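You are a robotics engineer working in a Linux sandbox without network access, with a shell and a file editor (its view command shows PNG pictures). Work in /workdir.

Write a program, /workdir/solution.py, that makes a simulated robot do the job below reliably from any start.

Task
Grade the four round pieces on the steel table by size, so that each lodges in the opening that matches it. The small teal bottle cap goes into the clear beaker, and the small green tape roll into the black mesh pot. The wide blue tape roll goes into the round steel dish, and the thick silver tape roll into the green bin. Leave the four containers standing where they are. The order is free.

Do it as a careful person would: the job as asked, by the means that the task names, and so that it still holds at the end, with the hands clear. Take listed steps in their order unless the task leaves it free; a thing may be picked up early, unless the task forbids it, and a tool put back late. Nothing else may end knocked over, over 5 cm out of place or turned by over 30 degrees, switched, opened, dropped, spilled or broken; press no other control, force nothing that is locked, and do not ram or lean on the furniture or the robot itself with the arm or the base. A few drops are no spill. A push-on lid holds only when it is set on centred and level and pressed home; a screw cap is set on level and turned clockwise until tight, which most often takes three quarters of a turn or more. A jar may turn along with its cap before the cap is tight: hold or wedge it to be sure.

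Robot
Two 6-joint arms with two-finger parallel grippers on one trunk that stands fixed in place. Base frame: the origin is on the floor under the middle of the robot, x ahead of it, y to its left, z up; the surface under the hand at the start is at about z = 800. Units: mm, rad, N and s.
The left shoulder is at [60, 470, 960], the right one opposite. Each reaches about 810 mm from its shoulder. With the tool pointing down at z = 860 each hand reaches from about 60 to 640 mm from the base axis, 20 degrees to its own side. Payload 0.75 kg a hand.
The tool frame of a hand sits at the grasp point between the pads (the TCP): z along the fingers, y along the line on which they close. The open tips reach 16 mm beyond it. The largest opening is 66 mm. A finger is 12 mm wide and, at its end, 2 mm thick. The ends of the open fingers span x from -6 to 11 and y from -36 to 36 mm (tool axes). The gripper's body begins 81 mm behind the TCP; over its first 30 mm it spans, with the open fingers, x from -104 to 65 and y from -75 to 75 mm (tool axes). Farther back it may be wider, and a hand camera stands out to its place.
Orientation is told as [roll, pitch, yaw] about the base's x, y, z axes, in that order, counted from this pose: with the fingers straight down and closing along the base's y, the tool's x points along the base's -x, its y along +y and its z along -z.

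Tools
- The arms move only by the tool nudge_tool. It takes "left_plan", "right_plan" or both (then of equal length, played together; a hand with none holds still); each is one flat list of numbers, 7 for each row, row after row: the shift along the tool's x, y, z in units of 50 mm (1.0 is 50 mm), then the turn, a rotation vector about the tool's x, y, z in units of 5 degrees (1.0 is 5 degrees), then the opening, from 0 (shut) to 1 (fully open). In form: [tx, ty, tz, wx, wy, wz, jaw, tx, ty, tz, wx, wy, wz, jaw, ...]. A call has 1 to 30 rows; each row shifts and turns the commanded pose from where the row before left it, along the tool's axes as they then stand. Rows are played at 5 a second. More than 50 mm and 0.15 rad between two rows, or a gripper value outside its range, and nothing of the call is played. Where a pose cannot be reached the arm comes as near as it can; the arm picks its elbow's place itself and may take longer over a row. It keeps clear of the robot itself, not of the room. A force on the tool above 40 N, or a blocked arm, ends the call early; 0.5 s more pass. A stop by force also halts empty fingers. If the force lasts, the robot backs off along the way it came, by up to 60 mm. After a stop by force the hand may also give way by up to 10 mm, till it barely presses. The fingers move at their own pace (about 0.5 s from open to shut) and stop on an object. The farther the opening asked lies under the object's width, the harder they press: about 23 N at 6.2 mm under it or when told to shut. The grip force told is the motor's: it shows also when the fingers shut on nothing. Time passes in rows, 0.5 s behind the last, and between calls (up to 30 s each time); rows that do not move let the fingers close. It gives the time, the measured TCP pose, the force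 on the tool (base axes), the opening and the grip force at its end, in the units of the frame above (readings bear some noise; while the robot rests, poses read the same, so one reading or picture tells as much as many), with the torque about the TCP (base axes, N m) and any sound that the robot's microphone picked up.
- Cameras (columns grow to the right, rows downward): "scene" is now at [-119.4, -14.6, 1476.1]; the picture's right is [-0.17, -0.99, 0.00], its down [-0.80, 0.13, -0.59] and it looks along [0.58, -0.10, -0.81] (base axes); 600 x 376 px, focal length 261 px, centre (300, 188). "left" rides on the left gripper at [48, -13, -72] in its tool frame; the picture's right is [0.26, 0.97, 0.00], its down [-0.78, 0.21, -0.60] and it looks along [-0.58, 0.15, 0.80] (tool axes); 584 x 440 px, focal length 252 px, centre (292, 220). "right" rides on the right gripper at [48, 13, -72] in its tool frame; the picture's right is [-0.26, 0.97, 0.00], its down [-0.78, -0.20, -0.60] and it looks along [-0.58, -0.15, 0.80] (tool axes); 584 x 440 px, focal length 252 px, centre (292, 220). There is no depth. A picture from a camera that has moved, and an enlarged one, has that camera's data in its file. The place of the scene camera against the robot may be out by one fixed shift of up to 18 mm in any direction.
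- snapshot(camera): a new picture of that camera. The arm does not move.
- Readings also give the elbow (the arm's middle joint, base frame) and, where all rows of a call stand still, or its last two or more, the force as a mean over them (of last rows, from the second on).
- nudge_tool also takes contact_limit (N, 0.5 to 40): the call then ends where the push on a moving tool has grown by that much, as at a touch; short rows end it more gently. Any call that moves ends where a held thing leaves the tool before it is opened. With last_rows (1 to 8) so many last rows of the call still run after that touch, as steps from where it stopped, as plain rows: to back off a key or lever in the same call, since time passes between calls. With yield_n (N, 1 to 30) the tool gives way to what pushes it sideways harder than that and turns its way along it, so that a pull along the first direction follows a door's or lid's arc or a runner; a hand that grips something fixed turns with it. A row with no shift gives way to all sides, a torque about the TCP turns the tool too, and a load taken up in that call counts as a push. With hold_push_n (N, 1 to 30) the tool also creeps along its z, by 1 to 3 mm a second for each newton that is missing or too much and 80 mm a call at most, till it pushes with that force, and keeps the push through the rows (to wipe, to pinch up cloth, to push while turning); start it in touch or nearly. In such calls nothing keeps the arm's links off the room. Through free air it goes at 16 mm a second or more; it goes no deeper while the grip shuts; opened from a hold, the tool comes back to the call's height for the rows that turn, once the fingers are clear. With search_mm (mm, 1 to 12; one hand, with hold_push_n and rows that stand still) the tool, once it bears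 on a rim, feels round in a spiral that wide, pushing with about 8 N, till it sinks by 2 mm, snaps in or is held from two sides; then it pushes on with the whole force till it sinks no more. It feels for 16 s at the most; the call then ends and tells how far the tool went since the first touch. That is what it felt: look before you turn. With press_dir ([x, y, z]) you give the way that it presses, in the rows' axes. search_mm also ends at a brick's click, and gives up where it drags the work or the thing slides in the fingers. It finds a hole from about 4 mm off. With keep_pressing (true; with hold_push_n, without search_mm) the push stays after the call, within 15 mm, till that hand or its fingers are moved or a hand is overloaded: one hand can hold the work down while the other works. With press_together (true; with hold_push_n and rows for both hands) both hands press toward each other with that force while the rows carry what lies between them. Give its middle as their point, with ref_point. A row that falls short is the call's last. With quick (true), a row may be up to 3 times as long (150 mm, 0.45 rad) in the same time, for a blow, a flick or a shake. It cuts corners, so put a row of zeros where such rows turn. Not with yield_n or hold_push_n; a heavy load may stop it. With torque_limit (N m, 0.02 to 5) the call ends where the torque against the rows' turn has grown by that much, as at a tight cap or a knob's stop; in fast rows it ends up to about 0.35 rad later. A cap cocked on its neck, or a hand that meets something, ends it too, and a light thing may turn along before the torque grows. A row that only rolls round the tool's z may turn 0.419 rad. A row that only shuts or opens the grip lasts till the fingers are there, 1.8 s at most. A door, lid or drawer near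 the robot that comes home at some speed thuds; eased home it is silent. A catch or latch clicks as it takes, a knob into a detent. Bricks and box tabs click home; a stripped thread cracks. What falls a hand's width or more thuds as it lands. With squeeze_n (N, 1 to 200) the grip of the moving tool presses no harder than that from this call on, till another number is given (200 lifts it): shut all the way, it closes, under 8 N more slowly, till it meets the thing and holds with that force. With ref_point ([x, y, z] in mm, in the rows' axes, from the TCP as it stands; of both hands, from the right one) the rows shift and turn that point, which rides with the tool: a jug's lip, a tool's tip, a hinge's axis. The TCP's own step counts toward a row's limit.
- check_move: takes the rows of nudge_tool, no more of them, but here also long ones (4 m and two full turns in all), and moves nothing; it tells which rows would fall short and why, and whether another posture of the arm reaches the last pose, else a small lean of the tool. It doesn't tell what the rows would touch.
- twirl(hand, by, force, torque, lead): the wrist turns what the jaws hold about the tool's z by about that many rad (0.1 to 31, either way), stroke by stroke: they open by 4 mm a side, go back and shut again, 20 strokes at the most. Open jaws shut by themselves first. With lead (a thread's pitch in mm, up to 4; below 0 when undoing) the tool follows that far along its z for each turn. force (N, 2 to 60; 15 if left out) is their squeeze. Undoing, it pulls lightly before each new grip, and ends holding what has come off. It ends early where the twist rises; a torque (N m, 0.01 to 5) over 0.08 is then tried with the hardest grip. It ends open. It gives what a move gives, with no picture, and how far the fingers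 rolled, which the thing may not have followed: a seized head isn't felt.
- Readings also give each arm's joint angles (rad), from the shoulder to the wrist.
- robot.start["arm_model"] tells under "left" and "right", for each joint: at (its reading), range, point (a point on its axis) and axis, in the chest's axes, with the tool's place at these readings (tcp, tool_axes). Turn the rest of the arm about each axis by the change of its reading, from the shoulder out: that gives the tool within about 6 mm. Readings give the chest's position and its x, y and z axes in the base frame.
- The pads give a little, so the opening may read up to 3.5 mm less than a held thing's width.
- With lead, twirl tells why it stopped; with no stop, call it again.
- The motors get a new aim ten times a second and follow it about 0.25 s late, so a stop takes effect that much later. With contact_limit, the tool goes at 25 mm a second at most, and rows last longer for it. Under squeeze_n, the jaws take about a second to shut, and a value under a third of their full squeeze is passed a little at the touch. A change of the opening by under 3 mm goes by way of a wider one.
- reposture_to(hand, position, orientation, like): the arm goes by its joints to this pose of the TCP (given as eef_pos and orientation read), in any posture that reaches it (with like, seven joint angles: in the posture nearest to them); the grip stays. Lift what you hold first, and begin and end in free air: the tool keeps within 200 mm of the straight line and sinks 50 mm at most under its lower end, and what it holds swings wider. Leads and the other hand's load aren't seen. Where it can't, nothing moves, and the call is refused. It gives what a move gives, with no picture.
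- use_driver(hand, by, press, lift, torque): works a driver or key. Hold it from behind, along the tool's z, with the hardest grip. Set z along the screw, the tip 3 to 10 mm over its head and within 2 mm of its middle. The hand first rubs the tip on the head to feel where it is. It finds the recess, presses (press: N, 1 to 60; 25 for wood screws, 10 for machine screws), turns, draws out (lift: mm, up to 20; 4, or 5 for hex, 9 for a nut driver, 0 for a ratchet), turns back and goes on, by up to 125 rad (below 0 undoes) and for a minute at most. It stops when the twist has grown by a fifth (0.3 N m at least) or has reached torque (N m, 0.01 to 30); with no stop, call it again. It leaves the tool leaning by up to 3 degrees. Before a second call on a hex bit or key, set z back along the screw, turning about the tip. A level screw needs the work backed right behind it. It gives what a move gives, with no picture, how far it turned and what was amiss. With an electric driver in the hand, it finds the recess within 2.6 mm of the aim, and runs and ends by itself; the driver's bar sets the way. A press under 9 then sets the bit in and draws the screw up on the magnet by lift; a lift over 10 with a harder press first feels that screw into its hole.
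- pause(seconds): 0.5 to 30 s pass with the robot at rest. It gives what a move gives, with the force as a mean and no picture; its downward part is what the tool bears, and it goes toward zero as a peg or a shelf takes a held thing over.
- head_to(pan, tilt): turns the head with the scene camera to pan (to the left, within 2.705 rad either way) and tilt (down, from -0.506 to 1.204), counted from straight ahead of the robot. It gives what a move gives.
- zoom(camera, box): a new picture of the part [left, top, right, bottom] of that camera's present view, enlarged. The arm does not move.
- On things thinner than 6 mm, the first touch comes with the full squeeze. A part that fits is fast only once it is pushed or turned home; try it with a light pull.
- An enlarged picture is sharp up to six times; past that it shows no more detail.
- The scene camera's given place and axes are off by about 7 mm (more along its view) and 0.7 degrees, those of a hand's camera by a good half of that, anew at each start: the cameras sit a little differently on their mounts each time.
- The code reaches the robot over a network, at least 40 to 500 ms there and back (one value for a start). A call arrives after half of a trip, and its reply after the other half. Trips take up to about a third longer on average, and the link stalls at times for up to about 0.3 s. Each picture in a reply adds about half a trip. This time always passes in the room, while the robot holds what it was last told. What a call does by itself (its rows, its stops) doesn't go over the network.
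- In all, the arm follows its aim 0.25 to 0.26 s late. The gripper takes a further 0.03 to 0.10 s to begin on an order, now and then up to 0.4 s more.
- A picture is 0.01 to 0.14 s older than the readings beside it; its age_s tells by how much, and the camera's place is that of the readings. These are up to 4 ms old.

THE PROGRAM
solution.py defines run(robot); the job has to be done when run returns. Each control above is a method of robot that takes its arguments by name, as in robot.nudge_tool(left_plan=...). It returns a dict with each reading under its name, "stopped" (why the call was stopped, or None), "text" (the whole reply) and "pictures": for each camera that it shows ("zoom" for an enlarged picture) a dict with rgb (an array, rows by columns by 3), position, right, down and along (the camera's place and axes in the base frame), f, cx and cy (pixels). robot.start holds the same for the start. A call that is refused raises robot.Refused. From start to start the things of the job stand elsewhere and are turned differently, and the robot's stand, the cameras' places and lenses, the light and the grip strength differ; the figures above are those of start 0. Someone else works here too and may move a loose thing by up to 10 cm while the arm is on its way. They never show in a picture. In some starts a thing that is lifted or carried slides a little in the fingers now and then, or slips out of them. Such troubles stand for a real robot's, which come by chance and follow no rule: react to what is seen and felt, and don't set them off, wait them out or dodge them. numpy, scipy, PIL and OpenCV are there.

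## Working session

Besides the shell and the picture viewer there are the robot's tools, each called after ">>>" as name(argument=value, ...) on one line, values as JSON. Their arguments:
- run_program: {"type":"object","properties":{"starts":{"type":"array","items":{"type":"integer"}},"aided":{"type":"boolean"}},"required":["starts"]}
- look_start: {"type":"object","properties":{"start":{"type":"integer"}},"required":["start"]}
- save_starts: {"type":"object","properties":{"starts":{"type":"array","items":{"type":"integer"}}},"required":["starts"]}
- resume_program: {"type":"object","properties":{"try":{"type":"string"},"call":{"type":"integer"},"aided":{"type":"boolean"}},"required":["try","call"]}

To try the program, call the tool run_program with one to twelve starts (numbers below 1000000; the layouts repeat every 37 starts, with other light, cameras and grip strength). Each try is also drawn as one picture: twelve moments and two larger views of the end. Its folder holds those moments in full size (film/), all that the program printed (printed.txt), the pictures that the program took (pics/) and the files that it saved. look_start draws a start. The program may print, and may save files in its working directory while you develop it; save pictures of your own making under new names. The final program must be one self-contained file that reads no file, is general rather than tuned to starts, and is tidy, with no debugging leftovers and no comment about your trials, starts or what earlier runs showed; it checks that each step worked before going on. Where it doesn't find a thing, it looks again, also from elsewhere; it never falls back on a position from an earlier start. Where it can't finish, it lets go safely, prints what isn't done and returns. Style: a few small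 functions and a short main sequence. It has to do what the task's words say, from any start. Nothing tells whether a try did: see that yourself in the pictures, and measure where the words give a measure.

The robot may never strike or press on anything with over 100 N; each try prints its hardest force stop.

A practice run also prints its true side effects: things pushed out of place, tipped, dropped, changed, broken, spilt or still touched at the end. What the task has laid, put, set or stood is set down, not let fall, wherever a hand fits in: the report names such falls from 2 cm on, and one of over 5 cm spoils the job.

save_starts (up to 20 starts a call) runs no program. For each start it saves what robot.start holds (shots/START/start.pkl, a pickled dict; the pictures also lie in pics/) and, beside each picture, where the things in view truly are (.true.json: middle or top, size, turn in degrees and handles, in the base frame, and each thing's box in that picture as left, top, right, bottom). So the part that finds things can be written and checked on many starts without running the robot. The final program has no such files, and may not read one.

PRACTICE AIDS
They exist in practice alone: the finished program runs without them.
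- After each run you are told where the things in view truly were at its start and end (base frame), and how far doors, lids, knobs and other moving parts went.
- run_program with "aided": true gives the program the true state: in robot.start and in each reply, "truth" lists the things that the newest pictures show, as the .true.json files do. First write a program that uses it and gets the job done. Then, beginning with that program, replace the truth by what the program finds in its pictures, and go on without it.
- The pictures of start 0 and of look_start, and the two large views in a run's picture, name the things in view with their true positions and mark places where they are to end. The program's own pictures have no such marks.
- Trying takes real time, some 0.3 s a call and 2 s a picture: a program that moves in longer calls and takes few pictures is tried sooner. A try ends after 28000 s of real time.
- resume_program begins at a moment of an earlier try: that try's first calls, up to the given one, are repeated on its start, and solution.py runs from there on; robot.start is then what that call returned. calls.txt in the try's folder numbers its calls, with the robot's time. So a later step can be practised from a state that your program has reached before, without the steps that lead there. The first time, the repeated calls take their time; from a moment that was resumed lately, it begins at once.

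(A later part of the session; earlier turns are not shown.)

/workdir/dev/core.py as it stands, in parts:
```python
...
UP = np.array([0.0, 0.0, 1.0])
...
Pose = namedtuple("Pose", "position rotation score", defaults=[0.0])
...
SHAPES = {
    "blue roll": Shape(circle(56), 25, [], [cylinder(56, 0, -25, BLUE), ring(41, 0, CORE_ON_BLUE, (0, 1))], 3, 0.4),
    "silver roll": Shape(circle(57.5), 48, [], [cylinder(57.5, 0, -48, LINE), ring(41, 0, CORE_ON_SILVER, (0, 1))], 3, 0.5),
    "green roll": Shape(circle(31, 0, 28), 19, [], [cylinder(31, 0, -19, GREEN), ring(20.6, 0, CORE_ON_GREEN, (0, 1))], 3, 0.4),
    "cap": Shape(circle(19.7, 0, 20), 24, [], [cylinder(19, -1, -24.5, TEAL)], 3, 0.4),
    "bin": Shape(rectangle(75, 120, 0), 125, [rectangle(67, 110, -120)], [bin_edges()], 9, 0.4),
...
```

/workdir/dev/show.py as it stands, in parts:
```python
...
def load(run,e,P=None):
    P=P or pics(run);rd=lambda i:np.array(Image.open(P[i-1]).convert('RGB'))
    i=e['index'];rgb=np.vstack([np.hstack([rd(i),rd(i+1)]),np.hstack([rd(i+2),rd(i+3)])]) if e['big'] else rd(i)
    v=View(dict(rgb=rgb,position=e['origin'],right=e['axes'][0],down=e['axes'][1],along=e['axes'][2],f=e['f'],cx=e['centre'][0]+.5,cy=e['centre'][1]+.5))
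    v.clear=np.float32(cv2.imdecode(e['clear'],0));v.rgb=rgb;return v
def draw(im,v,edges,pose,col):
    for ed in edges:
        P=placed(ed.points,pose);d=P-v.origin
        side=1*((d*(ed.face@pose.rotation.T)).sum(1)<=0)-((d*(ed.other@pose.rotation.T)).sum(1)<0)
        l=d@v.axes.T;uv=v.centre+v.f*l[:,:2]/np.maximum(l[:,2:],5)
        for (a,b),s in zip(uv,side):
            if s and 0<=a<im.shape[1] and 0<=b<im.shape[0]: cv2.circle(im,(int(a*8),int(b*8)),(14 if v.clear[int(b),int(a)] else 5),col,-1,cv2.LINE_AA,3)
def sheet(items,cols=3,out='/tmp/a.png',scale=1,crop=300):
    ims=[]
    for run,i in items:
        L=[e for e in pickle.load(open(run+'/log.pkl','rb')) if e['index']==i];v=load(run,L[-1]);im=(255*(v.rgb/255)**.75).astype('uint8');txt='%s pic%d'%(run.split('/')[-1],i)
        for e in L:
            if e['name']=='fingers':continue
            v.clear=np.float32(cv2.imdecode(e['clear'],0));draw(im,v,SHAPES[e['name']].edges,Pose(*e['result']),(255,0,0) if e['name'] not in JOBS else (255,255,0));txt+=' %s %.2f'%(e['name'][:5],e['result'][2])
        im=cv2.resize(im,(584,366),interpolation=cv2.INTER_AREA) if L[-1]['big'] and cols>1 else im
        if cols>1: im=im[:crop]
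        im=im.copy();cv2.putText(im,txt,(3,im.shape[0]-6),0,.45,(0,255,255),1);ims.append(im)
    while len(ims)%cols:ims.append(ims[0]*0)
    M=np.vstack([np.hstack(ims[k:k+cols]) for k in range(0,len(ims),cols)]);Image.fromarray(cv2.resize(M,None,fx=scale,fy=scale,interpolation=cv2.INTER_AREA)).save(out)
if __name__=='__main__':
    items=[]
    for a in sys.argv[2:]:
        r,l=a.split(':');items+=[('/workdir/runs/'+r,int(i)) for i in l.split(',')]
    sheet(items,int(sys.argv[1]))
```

```bash
cd /workdir; ls runs dev; grep -v "fit scene\|fingers\|nudge" runs/006_start0/log.txt | sed 's/  */ /g' | cut -c1-170 | head -120
```

```text
dev:
a.txt
b.txt
base.py
build.sh
col.py
collect.py
core.py
data.py
fit.py
handerr.py
hands_0.pkl
hands_7.pkl
heat.py
mont.py
mounts.pkl
prof.py
reach.py
scenes.pkl
see.py
show.py
t_hand.py
t_plan.py
t_scene.py
tail.py
tips0.py

runs:
002_start0
003_start0
004_start0
005_start0
005_start1
005_start10
005_start14
005_start16
005_start17
005_start19
005_start2
005_start3
005_start5
005_start6
005_start7
006_start0
 5.2 #3 survey
 5.2 #7 pick silver roll
 12.7 #8 first_sight silver roll
 16.5 #11 fit hand pic5 silver roll score 0.85 [ 413.7 -303.7 851.4] moved [-1.6 18.6 3.4] vs true [-2.3 3.3 3.4] 0.1s
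 16.5 #11 shift [ 2.1 13.4 2. ] level [-2.5 -1.8 0. ] mount [-7.4 -2.6 6.4]
 16.5 #11 plan_grasp silver roll
 16.5 #11 plan 36.1 lean 0.0
 19.9 #12 home_in silver roll
 24.3 #16 fit hand pic6 silver roll score 0.85 [ 412.7 -310.4 851.2] moved [-4.8 -1.5 1.2] vs true [-3.3 -3.4 3.2] 0.1s
 26.2 #18 fit hand pic7 silver roll score 0.87 [ 412.9 -309.5 850.9] moved [ 0. -0.1 0.4] vs true [-3.1 -2.5 2.9] 0.0s
 27.9 #20 fit hand pic8 silver roll score 0.84 [ 412.3 -309.7 851. ] moved [-0.6 -0.2 0.1] vs true [-3.7 -2.7 3. ] 0.0s
 27.9 #20 homed silver roll goal [ 396.3 -264.3 845. ] off [ -0.6 -0.6 -31.7] level [-1.6 -1.9 -0. ]
 37.8 #26 place
 37.8 #26 first_sight bin
 42.1 #29 fit hand pic9 silver roll score 0.49 [ 564. -631. 1092.1] moved [-2.2 1.7 -0.1] vs true [-12. 0. -26.9] 0.0s
 42.1 #29 fit hand pic9 bin score 0.54 [ 672.8 -450.2 926.8] moved [14.1 6.6 -0.2] vs true [17.8 5.8 1.8] 0.0s
 42.1 #29 shift [12.4 15.3 -4.2] level [-3.2 -0.6 0. ] mount [-7.5 -2.6 6.6]
 42.1 #29 home_in bin
 47.4 #33 fit hand pic10 silver roll score 0.58 [ 641.8 -488.4 1023.8] moved [-1.3 2. 0.6] vs true [-14.2 -6.4 -36.2] 0.1s
 47.4 #33 fit hand pic10 bin score 0.29 [ 659.2 -455.3 919.4] moved [-9.8 -0.5 -1.3] vs true [ 4.2 0.7 -5.6] 0.1s
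 49.2 #35 fit hand pic11 silver roll score 0.57 [ 643.3 -488.9 1016.2] moved [-0.2 0. 0.2] vs true [-14.7 -5.9 -36.8] 0.1s
 49.2 #35 fit hand pic11 bin score 0.32 [ 665. -455.3 915.9] moved [-4. -0.5 -4.8] vs true [10. 0.7 -9.1] 0.0s
 51.1 #37 fit hand pic12 silver roll score 0.56 [ 643.2 -489.3 999.3] moved [ 0. 0.1 -0.2] vs true [-13.8 -6.3 -36.7] 0.0s
 51.1 #37 fit hand pic12 bin score 0.31 [ 671.6 -458.1 914. ] moved [ 2.6 -3.3 -6.8] vs true [ 16.6 -2.1 -11. ] 0.0s
 51.1 #37 homed bin goal [ 668.3 -453.1 885.6] off [ -0.6 -1.2 -127.5] level [-3.2 -0.6 0. ]
 51.1 #37 CHECK bin grip [ 6.1 -46.6 -6.8] want [-15.5 -31.4] true [ 2. -27.] believed [-14.8 -30.3 57.6] true z 52.0
 75.8 #56 let_go
 85.0 #61 survey
 85.0 #65 look_for silver roll
 96.9 #69 fit hand pic21 silver roll score 0.91 [ 656.2 -486.8 853.8] moved [ -3.3 -13.4 5.8] vs true [-1.8 -4.8 1.8] 0.3s
102.1 #71 pick blue roll
103.7 #72 first_sight blue roll
107.1 #74 fit hand pic22 blue roll score 0.74 [388.3 95.5 826.9] moved [-3.2 18.8 1.9] vs true [-6.7 1.5 1.9] 0.1s
107.1 #74 shift [-0.3 21.1 1.8] level [ 1. -1.1 0. ] mount [ 0.4 -2. -2.2]
107.1 #74 plan_grasp blue roll
107.1 #74 plan 11.7 lean 25.0
110.3 #75 home_in blue roll
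117.6 #81 fit hand pic23 blue roll score 0.72 [394.3 104.4 824.6] moved [ 3.2 6.5 -2.1] vs true [-0.7 10.4 -0.4] 0.1s
119.6 #83 fit hand pic24 blue roll score 0.69 [396.2 104.2 825.7] moved [ 0.6 -0.1 0.3] vs true [ 1.2 10.2 0.7] 0.0s
121.4 #85 fit hand pic25 blue roll score 0.67 [396.2 104.5 825.8] moved [0. 0.3 0.1] vs true [ 1.2 10.5 0.8] 0.0s
121.4 #85 homed blue roll goal [360.4 74. 826.5] off [ -0.3 1. -27.9] level [ 0.9 -2.3 0. ]
131.1 #91 place
131.1 #91 first_sight dish
135.2 #94 fit hand pic26 blue roll score 0.57 [624.5 352.9 994.8] moved [-1.5 0.3 4. ] vs true [ 0.5 1.9 -13.2] 0.0s
135.2 #94 fit hand pic26 dish score 0.92 [597.5 178.4 850.7] moved [10.5 -5.8 7. ] vs true [ 4.5 -2.6 8.7] 0.1s
135.2 #94 shift [ 9.3 13.7 10.2] level [ 0.2 -2. 0. ] mount [ 0.4 -2. -2.3]
135.2 #94 home_in dish
140.9 #98 fit hand pic27 blue roll score 0.59 [597.4 179.3 923. ] moved [-0. 0. -0.] vs true [-0.6 6.3 1. ] 0.1s
140.9 #98 fit hand pic27 dish score 0.41 [594.4 185. 843.5] moved [-2.2 8.2 -8.7] vs true [1.4 4. 1.5] 0.0s
142.6 #100 fit hand pic28 blue roll score 0.59 [596. 179. 903.9] moved [-0.1 -0.2 0.2] vs true [-0. 7. 0.9] 0.1s
142.6 #100 fit hand pic28 dish score 0.31 [601.7 180.9 846.5] moved [ 5.1 4. -5.8] vs true [ 8.7 -0.1 4.5] 0.0s
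144.4 #102 fit hand pic29 blue roll score 0.59 [596.7 179.1 887.2] moved [ 0. -0. -0.] vs true [-0.3 7.1 1.2] 0.1s
144.4 #102 fit hand pic29 dish score 0.33 [595.2 184.3 846.2] moved [-1.5 7.4 -6. ] vs true [2.2 3.3 4.2] 0.0s
144.4 #102 homed dish goal [565.2 145.5 846.4] off [ 0.2 0.3 -39.2] level [ 0.2 -2. 0. ]
144.4 #102 CHECK dish grip [-0.3 46.3 -3.3] want [0. 2.3] true [ 4. -9.] believed [-0.1 1.9 22.4] true z 31.0
153.5 #110 let_go
162.6 #115 survey
162.6 #119 pick green roll
171.5 #120 first_sight green roll
174.4 #122 fit hand pic38 green roll score 0.70 [ 403.6 -182.3 819. ] moved [-13. -5.2 4.2] vs true [-2.4 -5.3 -0. ] 0.1s
174.4 #122 shift [-0.7 10.1 -0. ] level [-3.2 -0.6 0. ] mount [-7.5 -2.6 6.6]
174.4 #122 plan_grasp green roll
174.4 #122 plan 55.1 lean 0.0
177.6 #123 home_in green roll
182.9 #128 fit hand pic39 green roll score 0.67 [ 403.5 -182.3 821.7] moved [-0.1 -0. 2.7] vs true [-2.5 -5.3 2.7] 0.0s
184.8 #130 fit hand pic40 green roll score 0.65 [ 404.2 -181.7 821.7] moved [0.6 0.6 0. ] vs true [-1.8 -4.7 2.7] 0.0s
186.6 #132 fit hand pic41 green roll score 0.64 [ 404.4 -181.4 821.7] moved [ 0.2 0.3 -0.1] vs true [-1.6 -4.4 2.7] 0.0s
186.6 #132 homed green roll goal [ 391.9 -160.2 824.7] off [ 0.8 1.1 -23.8] level [-3.2 -0.6 0. ]
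195.0 #137 place
195.0 #137 first_sight pot
198.2 #140 fit hand pic42 green roll score 0.56 [ 602.7 -236.9 990.2] moved [-0.5 0.7 1.1] vs true [ -5.3 -5.9 -10.8] 0.1s
198.2 #140 fit hand pic42 pot score 0.48 [ 604.4 -196.4 895.9] moved [-0.2 -1.8 -1. ] vs true [-1.6 -6.4 -2.1] 0.1s
198.2 #140 shift [-0.9 8.3 -1.1] level [-3.2 -0.6 0. ] mount [-7.5 -2.7 6.6]
198.2 #140 home_in pot
205.3 #144 fit hand pic43 green roll score 0.59 [ 599. -195.7 968.5] moved [0.1 0.1 0.2] vs true [ -7. -4.7 -15.5] 0.1s
205.3 #144 fit hand pic43 pot score 0.37 [ 601.3 -191.3 893.6] moved [-3.1 5.1 -2.4] vs true [-4.7 -1.3 -4.4] 0.1s
205.3 #144 SETBACK home_in the pot is no longer under the hand
205.3 #144 SETBACK place the pot is no longer under the hand
215.3 #150 survey
215.3 #154 place
215.3 #154 first_sight pot
225.1 #156 fit hand pic48 green roll score 0.56 [ 603.1 -242.5 984. ] moved [ 0.3 0.1 -0. ] vs true [ -4.9 -5.5 -10. ] 0.1s
225.1 #156 fit hand pic48 pot score 0.51 [ 606.1 -194.6 893.5] moved [ 1.8 1.9 -2.5] vs true [ 0.1 -4.6 -4.5] 0.1s
225.1 #156 shift [ 0.9 10.2 -3.5] level [-3.2 -0.6 0. ] mount [-7.5 -2.7 6.6]
225.1 #156 home_in pot
232.0 #160 fit hand pic49 green roll score 0.59 [ 600. -195.1 965.5] moved [ 0.2 0.1 -0.4] vs true [ -6. -5.1 -15.5] 0.1s
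232.0 #160 fit hand pic49 pot score 0.45 [ 601.2 -191.5 906.1] moved [-4.9 3. 12.7] vs true [-4.8 -1.5 8.1] 0.1s
233.8 #162 fit hand pic50 green roll score 0.60 [ 597.7 -192.5 957.9] moved [-0.2 -0.1 -0.2] vs true [ -6.3 -5.5 -16.1] 0.1s
233.8 #162 fit hand pic50 pot score 0.37 [ 603.4 -193.7 900.4] moved [ 2.2 -2.2 -5.8] vs true [-2.6 -3.7 2.4] 0.0s
233.8 #162 SETBACK home_in the pot is no longer under the hand
233.8 #162 SETBACK place the pot is no longer under the hand
242.8 #167 survey
242.8 #171 place
242.8 #171 first_sight pot
252.7 #173 fit hand pic55 green roll score 0.57 [ 602. -240.6 981.4] moved [-0.1 -0. 0.3] vs true [ -5. -5.6 -10.6] 0.1s
252.7 #173 fit hand pic55 pot score 0.50 [ 606.3 -194.5 893.5] moved [0.1 0.1 0.1] vs true [ 0.3 -4.5 -4.5] 0.1s
252.7 #173 shift [ 1. 10.3 -3.5] level [-3.2 -0.6 0. ] mount [-7.5 -2.7 6.6]
252.7 #173 home_in pot
259.6 #177 fit hand pic56 green roll score 0.60 [ 600.3 -192.5 962.5] moved [0.2 0.2 0.2] vs true [ -6.7 -5.5 -15.5] 0.1s
259.6 #177 fit hand pic56 pot score 0.39 [ 602. -194.3 906.9] moved [-4.3 0.2 13.4] vs true [-4. -4.3 8.9] 0.1s
259.6 #177 SETBACK home_in the pot is no longer under the hand
259.6 #177 SETBACK place the pot is no longer under the hand
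268.7 #182 survey
268.7 #186 place
268.7 #186 first_sight pot
279.1 #188 fit hand pic61 green roll score 0.57 [ 602.1 -242.4 980.8] moved [ 0.1 -0.2 0.2] vs true [ -4.9 -5.4 -10.2] 0.1s
279.1 #188 fit hand pic61 pot score 0.51 [ 606.2 -194.5 893.6] moved [-0.2 0. 0.1] vs true [ 0.2 -4.5 -4.4] 0.1s
279.1 #188 shift [ 0.8 10.3 -3.4] level [-3.2 -0.6 0. ] mount [-7.5 -2.7 6.6]
279.1 #188 home_in pot
286.1 #192 fit hand pic62 green roll score 0.59 [ 599.9 -195.8 965.5] moved [-0.1 0. -0.2] vs true [ -6.1 -4.8 -16.5] 0.1s
286.1 #192 fit hand pic62 pot score 0.40 [ 601.2 -194.8 904. ] moved [-5. -0.3 10.4] vs true [-4.8 -4.8 6. ] 0.1s
288.1 #194 fit hand pic63 green roll score 0.60 [ 597. -196.9 955.5] moved [0.1 0. 0.1] vs true [ -6. -4.9 -15.5] 0.1s
288.1 #194 fit hand pic63 pot score 0.38 [ 600.7 -192.3 900.9] moved [-0.5 2.5 -3.1] vs true [-5.3 -2.3 2.9] 0.0s
288.1 #194 SETBACK home_in the pot is no longer under the hand
288.1 #194 SETBACK place the pot is no longer under the hand
298.0 #200 survey
298.0 #204 place
298.0 #204 first_sight pot
308.2 #206 fit hand pic68 green roll score 0.57 [ 600.9 -240.9 982.8] moved [ 0.1 -0.2 0.2] vs true [ -5.1 -5.9 -10.2] 0.1s
308.2 #206 fit hand pic68 pot score 0.51 [ 606.1 -194.4 893.2] moved [-0. 0.1 -0.5] vs true [ 0.1 -4.4 -4.8] 0.1s
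```

View /workdir/start0/pics/000_scene.png

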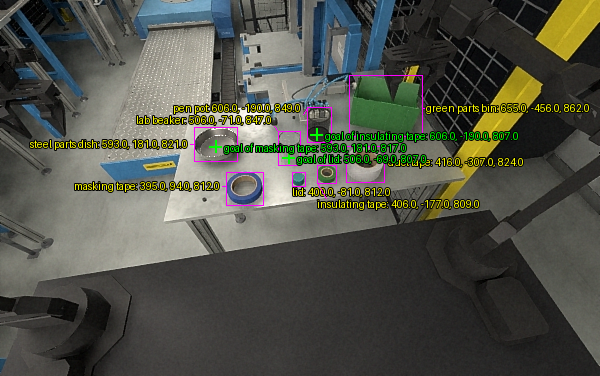

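```bash
cd /workdir; grep -v "fit scene\|fingers\|nudge" runs/006_start0/log.txt | sed 's/  */ /g' | cut -c1-170 | sed -n 120,175p; cd dev; python3 show.py 3 006_start0:9,10,12,26,27,29,42,43,50
```

```text
308.2 #206 fit hand pic68 pot score 0.51 [ 606.1 -194.4 893.2] moved [-0. 0.1 -0.5] vs true [ 0.1 -4.4 -4.8] 0.1s
308.2 #206 shift [ 0.8 10.4 -3.8] level [-3.2 -0.6 0. ] mount [-7.5 -2.7 6.6]
308.2 #206 home_in pot
314.9 #210 fit hand pic69 green roll score 0.60 [ 600.5 -195.8 967.2] moved [0.3 0.2 0.3] vs true [ -6.5 -4.8 -15.8] 0.1s
314.9 #210 fit hand pic69 pot score 0.46 [ 602.9 -193.6 898.6] moved [-3.2 0.8 5.5] vs true [-3.1 -3.6 0.6] 0.1s
317.9 #213 fit hand pic70 green roll score 0.60 [ 597.3 -196.5 947.9] moved [-0. -0. -0.4] vs true [ -6.7 -5.5 -16.1] 0.1s
317.9 #213 fit hand pic70 pot score 0.47 [ 603.5 -193.4 896.7] moved [ 0.6 0.2 -2. ] vs true [-2.5 -3.4 -1.3] 0.0s
322.0 #217 fit hand pic71 green roll score 0.60 [ 596.7 -196.2 935. ] moved [-0.2 -0.1 0.4] vs true [ -6.3 -5.2 -16. ] 0.1s
322.0 #217 fit hand pic71 pot score 0.49 [ 603.4 -193.9 891. ] moved [-0. -0.5 -5.7] vs true [-2.6 -3.9 -7. ] 0.0s
324.8 #220 fit hand pic72 green roll score 0.60 [ 597.5 -195.5 929.6] moved [ 0. 0.1 -0. ] vs true [ -6.5 -5.5 -16.4] 0.1s
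324.8 #220 fit hand pic72 pot score 0.51 [ 604. -193.7 898.8] moved [0.6 0.1 7.8] vs true [-2. -3.7 0.8] 0.0s
326.7 #222 fit hand pic73 green roll score 0.60 [ 598.3 -197.6 926.9] moved [-0.1 0. 0.1] vs true [ -6.7 -4.6 -15.1] 0.1s
326.7 #222 fit hand pic73 pot score 0.57 [ 603.9 -193.6 899.6] moved [-0.1 0.1 0.8] vs true [-2.1 -3.6 1.6] 0.0s
326.7 #222 homed pot goal [ 619. -190.6 884.6] off [ 1.6 1.1 -55.3] level [-3.2 -0.6 0. ]
326.7 #222 CHECK pot grip [ 3.4 -23.5 1.6] want [0. 0.] true [-1. -3.] believed [-1.7 -1.3 19. ] true z 19.0
338.5 #232 let_go
347.9 #237 survey
347.9 #241 pick cap
356.6 #242 first_sight cap
361.0 #245 fit hand pic82 cap score 0.64 [399.5 -85.7 814.1] moved [ 1.5 0.7 -6.1] vs true [-0.5 -4.7 -9.9] 0.1s
361.0 #245 shift [ 2.3 11.1 -9.9] level [-3.2 -0.6 0. ] mount [-7.5 -2.7 6.6]
361.0 #245 plan_grasp cap
361.0 #245 plan 70.5 lean 0.0
364.1 #246 home_in cap
369.6 #251 fit hand pic83 cap score 0.52 [402. -84.2 820.7] moved [2.6 1.6 6.6] vs true [ 2. -3.2 -3.3] 0.0s
371.4 #253 fit hand pic84 cap score 0.55 [402.2 -81.2 819.4] moved [ 0.2 3. -1.2] vs true [ 2.2 -0.2 -4.6] 0.0s
374.3 #256 fit hand pic85 cap score 0.60 [398.4 -84.7 828.3] moved [-3.8 -3.5 8.8] vs true [-1.6 -3.7 4.3] 0.0s
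376.0 #258 fit hand pic86 cap score 0.60 [399. -84.7 828.1] moved [ 0.6 -0. -0.2] vs true [-1. -3.7 4.1] 0.0s
376.0 #258 homed cap goal [401.7 -81.7 829.1] off [ 1. -0.3 -5.5] level [-3.2 -0.6 0. ]
382.6 #262 place
382.6 #262 first_sight beaker
385.5 #265 fit hand pic87 cap score 0.56 [500.5 -97. 982.3] moved [ 1.6 0.3 -1.7] vs true [-2.5 -7. -7.7] 0.0s
385.5 #265 fit hand pic87 beaker score 0.77 [504.7 -75. 895.7] moved [-0.4 -1.6 11.6] vs true [-1.3 -4. 0.7] 0.2s
385.5 #265 shift [2. 9.6 1.7] level [-3.2 -0.6 0. ] mount [-7.5 -2.7 6.6]
385.5 #265 home_in beaker
388.7 #268 fit hand pic88 cap score 0.59 [503.1 -77.4 971.7] moved [ 1. 0.7 -0.4] vs true [ -1.9 -8.4 -11.3] 0.0s
388.7 #268 fit hand pic88 beaker score 0.62 [505.3 -74.7 894.9] moved [ 0.6 0.3 -0.9] vs true [-0.7 -3.7 -0.1] 0.1s
394.1 #273 fit hand pic89 cap score 0.59 [503.1 -78.7 947.8] moved [ 0.1 -0.1 0.4] vs true [ -1.9 -7.7 -10.2] 0.0s
394.1 #273 fit hand pic89 beaker score 0.62 [505.9 -75.2 895.5] moved [ 0.7 -0.5 0.6] vs true [-0.1 -4.2 0.5] 0.0s
397.1 #276 fit hand pic90 cap score 0.59 [505.2 -78.1 933.9] moved [ 0.3 -0.1 0.2] vs true [ -1.8 -8.1 -10.1] 0.0s
397.1 #276 fit hand pic90 beaker score 0.61 [505.6 -74.5 896.5] moved [-0.3 0.7 1. ] vs true [-0.4 -3.5 1.5] 0.0s
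397.1 #276 homed beaker goal [502.7 -76.7 901.7] off [ -1.8 0.1 -36.2] level [-3.2 -0.6 0. ]
397.1 #276 CHECK beaker grip [ 2. -1.4 3.5] want [0. 0.] true [1. 1.] believed [ 1.9 -0.1 26.2] true z 26.0
406.3 #284 let_go
415.6 #289 survey
```

View /tmp/a.png

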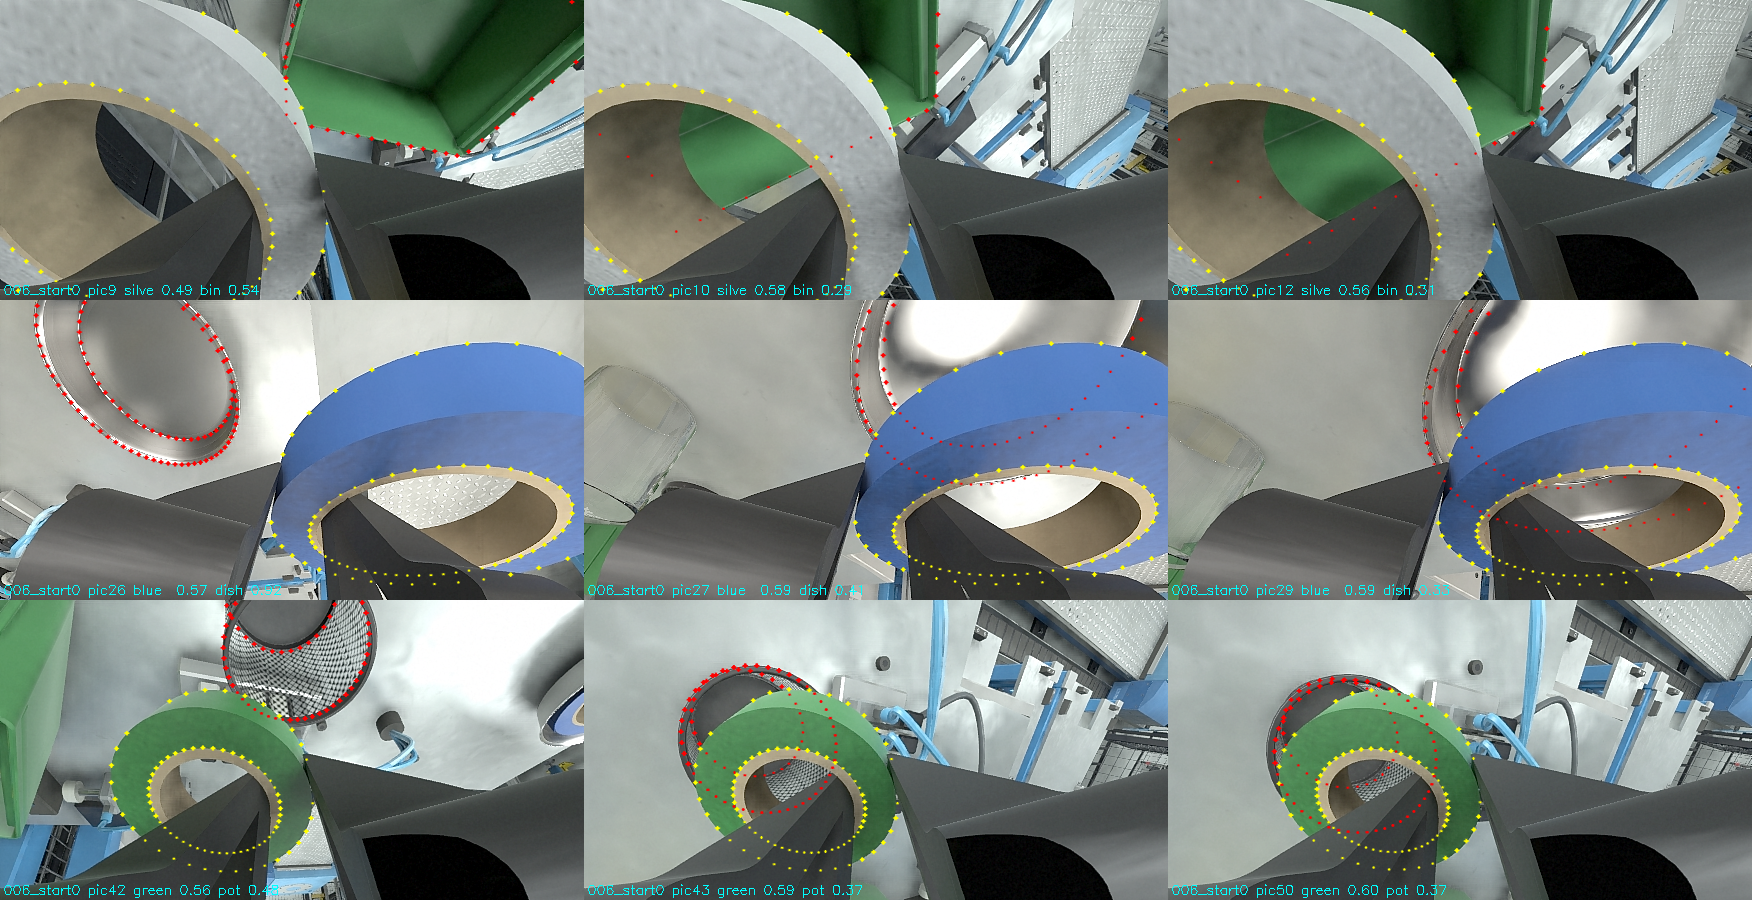

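```bash
cd /workdir/dev; cat > crop.py <<'E'
import sys,pickle
from show import *
def crops(items,size=200,scale=3,cols=3,out='/tmp/a.png',drawn=True):
    ims=[]
    for run,i,name in items:
        run='/workdir/runs/'+run
        e=[e for e in pickle.load(open(run+'/log.pkl','rb')) if e['index']==i and e['name']==name][-1];v=load(run,e)
        pose=Pose(*e['result']);l=(pose.position-SHAPES[name].height/4*UP-v.origin)@v.axes.T;c=v.centre+v.f*l[:2]/l[2]
        x0,y0=[int(np.clip(c[k]-size/2,0,v.rgb.shape[1-k]-size)) for k in (0,1)]
        im=cv2.resize((255*(v.rgb[y0:y0+size,x0:x0+size]/255)**.7).astype('uint8'),None,fx=scale,fy=scale,interpolation=cv2.INTER_CUBIC)
        if drawn:
            v.centre=(v.centre-[x0,y0]+.5)*scale-.5;v.f*=scale;v.clear=cv2.resize(v.clear[y0:y0+size,x0:x0+size],None,fx=scale,fy=scale);draw(im,v,SHAPES[name].edges,pose,(255,0,0))
        cv2.putText(im,'%d %s %.2f'%(i,name,pose.score),(3,15),0,.5,(0,255,255),1);ims.append(im)
    while len(ims)%cols:ims.append(ims[0]*0)
    Image.fromarray(np.vstack([np.hstack(ims[k:k+cols]) for k in range(0,len(ims),cols)])).save(out)
if __name__=='__main__':
    items=[]
    for a in sys.argv[2:]:
        r,n,l=a.split(':');items+=[(r,int(i),n.replace('_',' ')) for i in l.split(',')]
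    crops(items,int(sys.argv[1]),600//int(sys.argv[1]))
E
python3 crop.py 300 006_start0:pot:42,71,73 006_start0:cap:83,85,87
```

```text
(no output)
```

View /tmp/a.png

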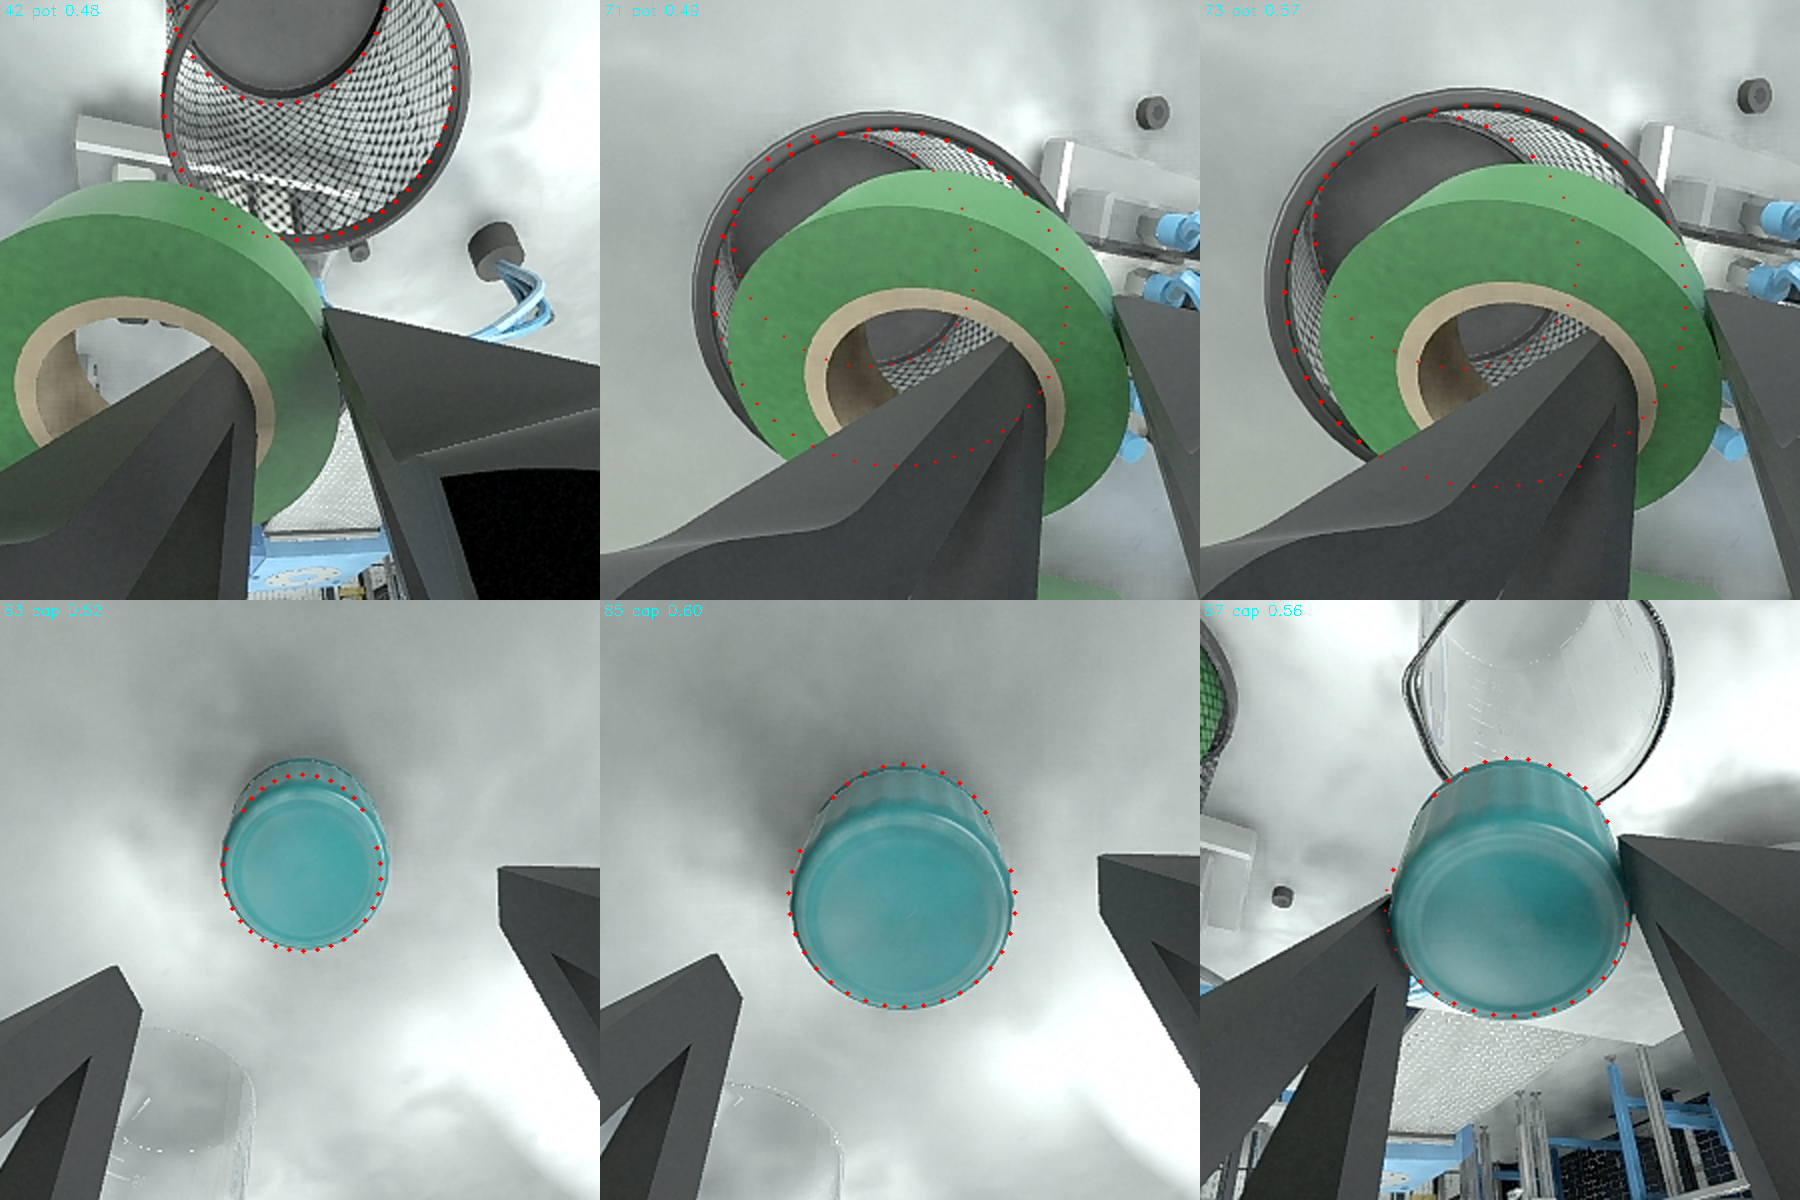

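```bash
cd /workdir/dev; cat data.py; cat t_hand.py; cat t_scene.py; cat t_plan.py; cat collect.py | head -80; nproc
```

```text
import sys,pickle;sys.path.insert(0,'/workdir/dev')
import numpy as np
from fit import corr,centre
N=dict(zip(['cap','beaker','green roll','pot','blue roll','dish','silver roll','bin'],['lid','lab beaker','insulating tape','pen pot','masking tape','steel parts dish','duct tape','green parts bin']))
S=pickle.load(open('/workdir/dev/scenes.pkl','rb'))
H=pickle.load(open('/workdir/dev/hands_0.pkl','rb'))+pickle.load(open('/workdir/dev/hands_7.pkl','rb'))
from data import *
from see import *
from base import pose
import time
names=sys.argv[1].split(',') if len(sys.argv)>1 and sys.argv[1]!='all' else list(SHAPES)
rng=np.random.default_rng(0)
st={s:pickle.load(open(f'/workdir/shots/{s}/start.pkl','rb')) for s in (0,1,2,7,10,14)}
def tool(s,h,c):
    p,R=pose(st[s],h);c0=st[s]['pictures'][h];A0=np.array([c0[k] for k in('right','down','along')]);A=np.array([c[k] for k in('right','down','along')])
    R1=A.T@A0@R;return c['position']-R1@R.T@(c0['position']-p),R1
M={}
for n in names:
    sh=SHAPES[n];out=[];t0=time.time()
    for s,h,e,x in H:
        if e['tag']!=N[n]:continue
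        t=[t for t in e['truth'] if t['name']==N[n]]
        if not t:continue
        c=e['cam'];v=View(c);p,R=tool(s,h,c)
        fo=finger_outline(66);f=refine(v,fo,1.5,search(v,fo,1.5,grid(p,(12,12,12),1.5),[R]),[5,5,5,0,0,0])
        M.setdefault((s,h),[]).append(np.r_[R.T@(f.position-p),f.score])
        for sd in(-1,1):v.hide(f.position+np.vstack([finger(66,sd,b) for b in(0,57,68)])@R.T)
        vc=View(corr(c,x));P=np.r_[centre(t[0]),TABLE+sh.height];Q=v.origin+v.axes.T@vc.axes@(P-vc.origin)
        uv=v.project(Q[None])[0]
        if not(0<uv[1]<440):continue
        yaw=t[0]['yaw'] if n=='bin' else 0
        t1=time.time()
        G=grid(Q+rng.uniform(-1,1,3)*[20,20,10],(45,45,20),sh.step);rots=[turn([0,0,yaw+a]) for a in ((-8,-4,0,4,8) if n=='bin' else [0])]
        a=search(v,sh.edges,sh.step,G,rots);T=float(os.environ.get('T',0));f=refine(v,sh.edges,sh.step,a,[8,8,8,T,T,5*(n=='bin')]);t1=time.time()-t1
        d=np.linalg.norm(G-Q,axis=1);b=refine(v,sh.edges,sh.step,search(v,sh.edges,sh.step,G[np.linalg.norm((G-Q)[:,:2],axis=1)>30],rots),[2,2,2,0,0,0])
        if '-v' in sys.argv:print(n,s,h,'dist %d'%np.linalg.norm(Q-v.origin),uv.round(),'score %.2f %.2f false %.2f'%(a.score,f.score,b.score),(f.position-Q).round(1),'t %.1f'%t1)
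        up=v.axes.T@vc.axes@UP;print(n,s,h,'dist %d'%np.linalg.norm(Q-v.origin),'true tilt',np.degrees(up[:2]).round(1),'err',np.degrees((f.rotation[:,2]-up)[:2]).round(1),(f.position-Q).round(1)) if '-t' in sys.argv else 0;out.append(np.r_[f.score,b.score,f.position-Q])
    out=np.array(out);print(n,len(out),'score min %.2f mean %.2f false max %.2f'%(out[:,0].min(),out[:,0].mean(),out[:,1].max()),'err mean',out[:,2:].mean(0).round(1),'sd',out[:,2:].std(0).round(1),'max',abs(out[:,2:]).max(0).round(1))
if '-m' in sys.argv:
  for k,v in M.items():print(k,np.mean(v,0).round(2),np.std(v,0).round(2),np.min(v,0)[3].round(2))
import sys,pickle,time;sys.path.insert(0,'/workdir/dev')
from see import *
from fit import corr,centre
N=dict(zip(['cap','beaker','green roll','pot','blue roll','dish','silver roll','bin'],['lid','lab beaker','insulating tape','pen pot','masking tape','steel parts dish','duct tape','green parts bin']))
S=pickle.load(open('/workdir/dev/scenes.pkl','rb'))
names=sys.argv[1].split(',') if len(sys.argv)>1 else list(SHAPES)
for n in names:
    sh=SHAPES[n];out=[]
    t0=time.time()
    for s,(c,tr,x) in S.items():
        v=View(c);t=[t for t in tr if t['name']==N[n]][0]
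        P=np.r_[centre(t),TABLE+sh.height]
        vc=View(corr(c,x));uv=vc.project(P[None])[0];ray=v.axes.T@np.r_[(uv-v.centre)/v.f,1];Q=v.origin+ray*(P[2]-v.origin[2])/ray[2]
        G=grid(np.array([490,-100,P[2]]),(290,520,0),sh.step);rots=[turn([0,0,a]) for a in (np.arange(0,360,7.5) if n=='bin' else [0])]
        d=np.linalg.norm(G-Q,axis=1)
        a=search(v,sh.edges,sh.step,G[d<=15],rots);b=search(v,sh.edges,sh.step,G[d>max(30,sh.radius)],rots)
        f=refine(v,sh.edges,sh.step,a,[8,8,8,0,0,5*(n=='bin')]);g=refine(v,sh.edges,sh.step,b,[8,8,8,0,0,5*(n=='bin')])
        near=min(tr,key=lambda t:np.linalg.norm(centre(t)-b.position[:2]))
        print(n,s,'true %.2f %.2f false %.2f %.2f'%(a.score,f.score,b.score,g.score),near['name'],int(np.linalg.norm(centre(near)-b.position[:2])),'err',np.round(a.position-Q,0), 'yaw %.0f %.0f'%(np.degrees(np.arctan2(f.rotation[1,0],f.rotation[0,0])),t['yaw']) if n=='bin' else '') if '-v' in sys.argv else None
        out.append((a.score,f.score,b.score,g.score))
    out=np.array(out);print(n,'true min',out[:,:2].min(0).round(2),'mean',out[:,:2].mean(0).round(2),'false max',out[:,2:].max(0).round(2),'gap min',(out[:,:2]-out[:,2:]).min(0).round(2),'t %.1f'%((time.time()-t0)/len(S)))
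import sys,pickle,time,json
from core import *
from data import N,centre
class R: pass
for s in (map(int,sys.argv[1].split(',')) if len(sys.argv)>1 else range(20)):
    r=R();r.start=pickle.load(open(f'/workdir/shots/{s}/start.pkl','rb'))
    tr=json.load(open(f'/workdir/shots/{s}/pics/000_scene.true.json'));tr=tr['things'] if isinstance(tr,dict) else tr
    T={t['name']:t for t in tr}
    things={n:standing(n,centre(T[N[n]]),turn(UP*T[N[n]]['yaw']*(n=='bin'))) for n in SHAPES}
    arms=[Arm(r,h) for h in('left','right')];line=str(s)
    for piece,job in JOBS.items():
        t0=time.time()
        arm=min(arms,key=lambda arm:max(np.linalg.norm((things[n].position-arm.shoulder)[:2])+e for n,e in((piece,50),(job.container,0))))
        d=[np.linalg.norm((things[n].position-arm.shoulder)[:2]) for n in(piece,job.container)]
        c,g,Rr=plan_grasp(arm,piece,things)
        line+=' | %s %d %d '%(arm.side[0],*d)
        if g is None: line+='NONE';continue
        c2,spot,R2=plan_release(arm,piece,g,things,height_maps(things,piece))
        yaw=lambda R,n:(np.degrees(np.arctan2(-R[0,1],R[1,1]))-arm.bearing(things[n].position)+180)%360-180
        fall=spot[2]-SHAPES[job.container].hollow[-1][0,2]-SHAPES[piece].height/2
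        line+='L%d y%d c%d>L%d y%d t%d f%d'%(round(np.degrees(np.arccos(-Rr[2,2]))),yaw(Rr,piece),c-c2,round(np.degrees(np.arccos(-R2[2,2]))),yaw(R2,job.container),np.degrees(np.arccos(min(1,(R2@g.rotation)[2,2]))),fall)
        things[piece]=standing(piece,things[job.container].position+spot)
    print(line,'%.1fs'%(time.time()-t0))
import numpy as np, time, pickle
from scipy.spatial.transform import Rotation as Rot
R0=np.diag([-1.,1,-1])
def pose(r,h):
    return np.array(r[h+'_eef_pos']), Rot.from_euler('xyz',r[h+'_orientation']).as_matrix()@R0
def rows(p,R,p1,R1,jaw,step=40,astep=0.12):
    rv=Rot.from_matrix(R.T@R1).as_rotvec()
    n=int(max(1,np.ceil(np.linalg.norm(p1-p)/step),np.ceil(np.linalg.norm(rv)/astep)))
    out=[];Rc=R
    for i in range(n):
        out+=list(Rc.T@(p1-p)/n/50)+list(np.degrees(rv)/n/5)+[jaw]
        Rc=Rc@Rot.from_rotvec(rv/n).as_matrix()
    return [float(v) for v in out]
def E(r,p,y): return Rot.from_euler('xyz',[r,p,y],degrees=True).as_matrix()@R0
def proj(c,P):
    d=np.asarray(P)-c['position']
    z=d@c['along']
    return np.stack([c['cx']+c['f']*(d@c['right'])/z, c['cy']+c['f']*(d@c['down'])/z],-1)
class Arm:
    def __init__(s,robot,h):
        s.robot=robot;s.h=h;s.p,s.R=pose(robot.start,h);s.jaw=1;s.r=robot.start
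    def go(s,p=None,R=None,jaw=None,step=40,**kw):
        p=s.p if p is None else np.array(p,float);R=s.R if R is None else R
        if jaw is not None:s.jaw=jaw
        pl=rows(s.p,s.R,p,R,s.jaw,step)
        for i in range(0,len(pl),210):
            s.r=s.robot.nudge_tool(**{s.h+'_plan':pl[i:i+210]},**kw)
            if s.r['stopped']:break
        s.p,s.R=p,R
        m,M=pose(s.r,s.h)
        print(s.h,'t',s.r['clock'],'cmd',np.round(p,1),'err',np.round(m-p,1),np.round(np.degrees(Rot.from_matrix(M@R.T).as_rotvec()),1),'F',s.r[s.h+'_ft_force'],'open',s.r[s.h+'_opening'],s.r[s.h+'_finger_force'],s.r['stopped'] or '')
        if s.r['stopped']:
            print(s.r['text']); s.p,s.R=m,M
        return s.r
LOG=[]
def keep(tag,r,arm=None):
    c=list(r['pictures'].values())[0]
    LOG.append(dict(tag=tag,cam=c,truth=r.get('truth'),r={k:v for k,v in (arm.r if arm else {}).items() if k not in('pictures','text','arm_model')}))
    return c
def dump(): pickle.dump(LOG,open('log.pkl','wb'))
def tilt_for(d,z,lim=575):
    for t in range(0,60):
        a=np.radians(t)
        if np.hypot(d-200*np.sin(a),z+200*np.cos(a)-960)<lim:break
    return t
def run(robot):
    A={h:Arm(robot,h) for h in('left','right')}
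    T={t['name']:np.array(t['centre']) for t in robot.start['truth']}
    S={'left':np.array([60,470.]),'right':np.array([60,-470.])}
    def park(h):
        s=np.sign(S[h][1]);A[h].go([250,s*450,1120],E(0,0,0),1)
    for h in A:park(h)
    robot.head_to(pan=-0.15,tilt=0.85)
    r=robot.snapshot(camera='scene');c=keep('scene',r)
    k=900/c['f'];w,hh=600/k,376/k
    for i in(-1,0):
        for j in(-1,0):
            keep('tile',robot.zoom(camera='scene',box=[300+i*w,188+j*hh,300+(i+1)*w,188+(j+1)*hh]))
    u,v=proj(c,T['green parts bin']);k=1200/c['f'];w,hh=300/k,188/k
    keep('binzoom',robot.zoom(camera='scene',box=[u-w,v-hh,u+w,v+hh]))
    pairs=[('lid','lab beaker',935),('insulating tape','pen pot',935),('masking tape','steel parts dish',890),('duct tape','green parts bin',990)]
    last=None
    for a,b,z in pairs:
        h=min(S,key=lambda h:max(np.hypot(*(T[a][:2]-S[h])),np.hypot(*(T[b][:2]-S[h]))))
        if last and last!=h:park(last)
        last=h;arm=A[h]
        t=max(tilt_for(np.hypot(*(T[a][:2]-S[h])),900),tilt_for(np.hypot(*(T[b][:2]-S[h])),z))
        for n,zs in((a,(990,900 if a!='duct tape' else 920)),(b,(max(990,z+40),z+10))):
            d=T[n][:2]-S[h];y=np.degrees(np.arctan2(d[1],d[0]));R=E(0,-t,y)
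            for zz in zs:
                arm.go([*T[n][:2],zz],R);keep(n,robot.snapshot(camera=h),arm)
            arm.go([*T[n][:2],1010],R)
    dump()
2
```

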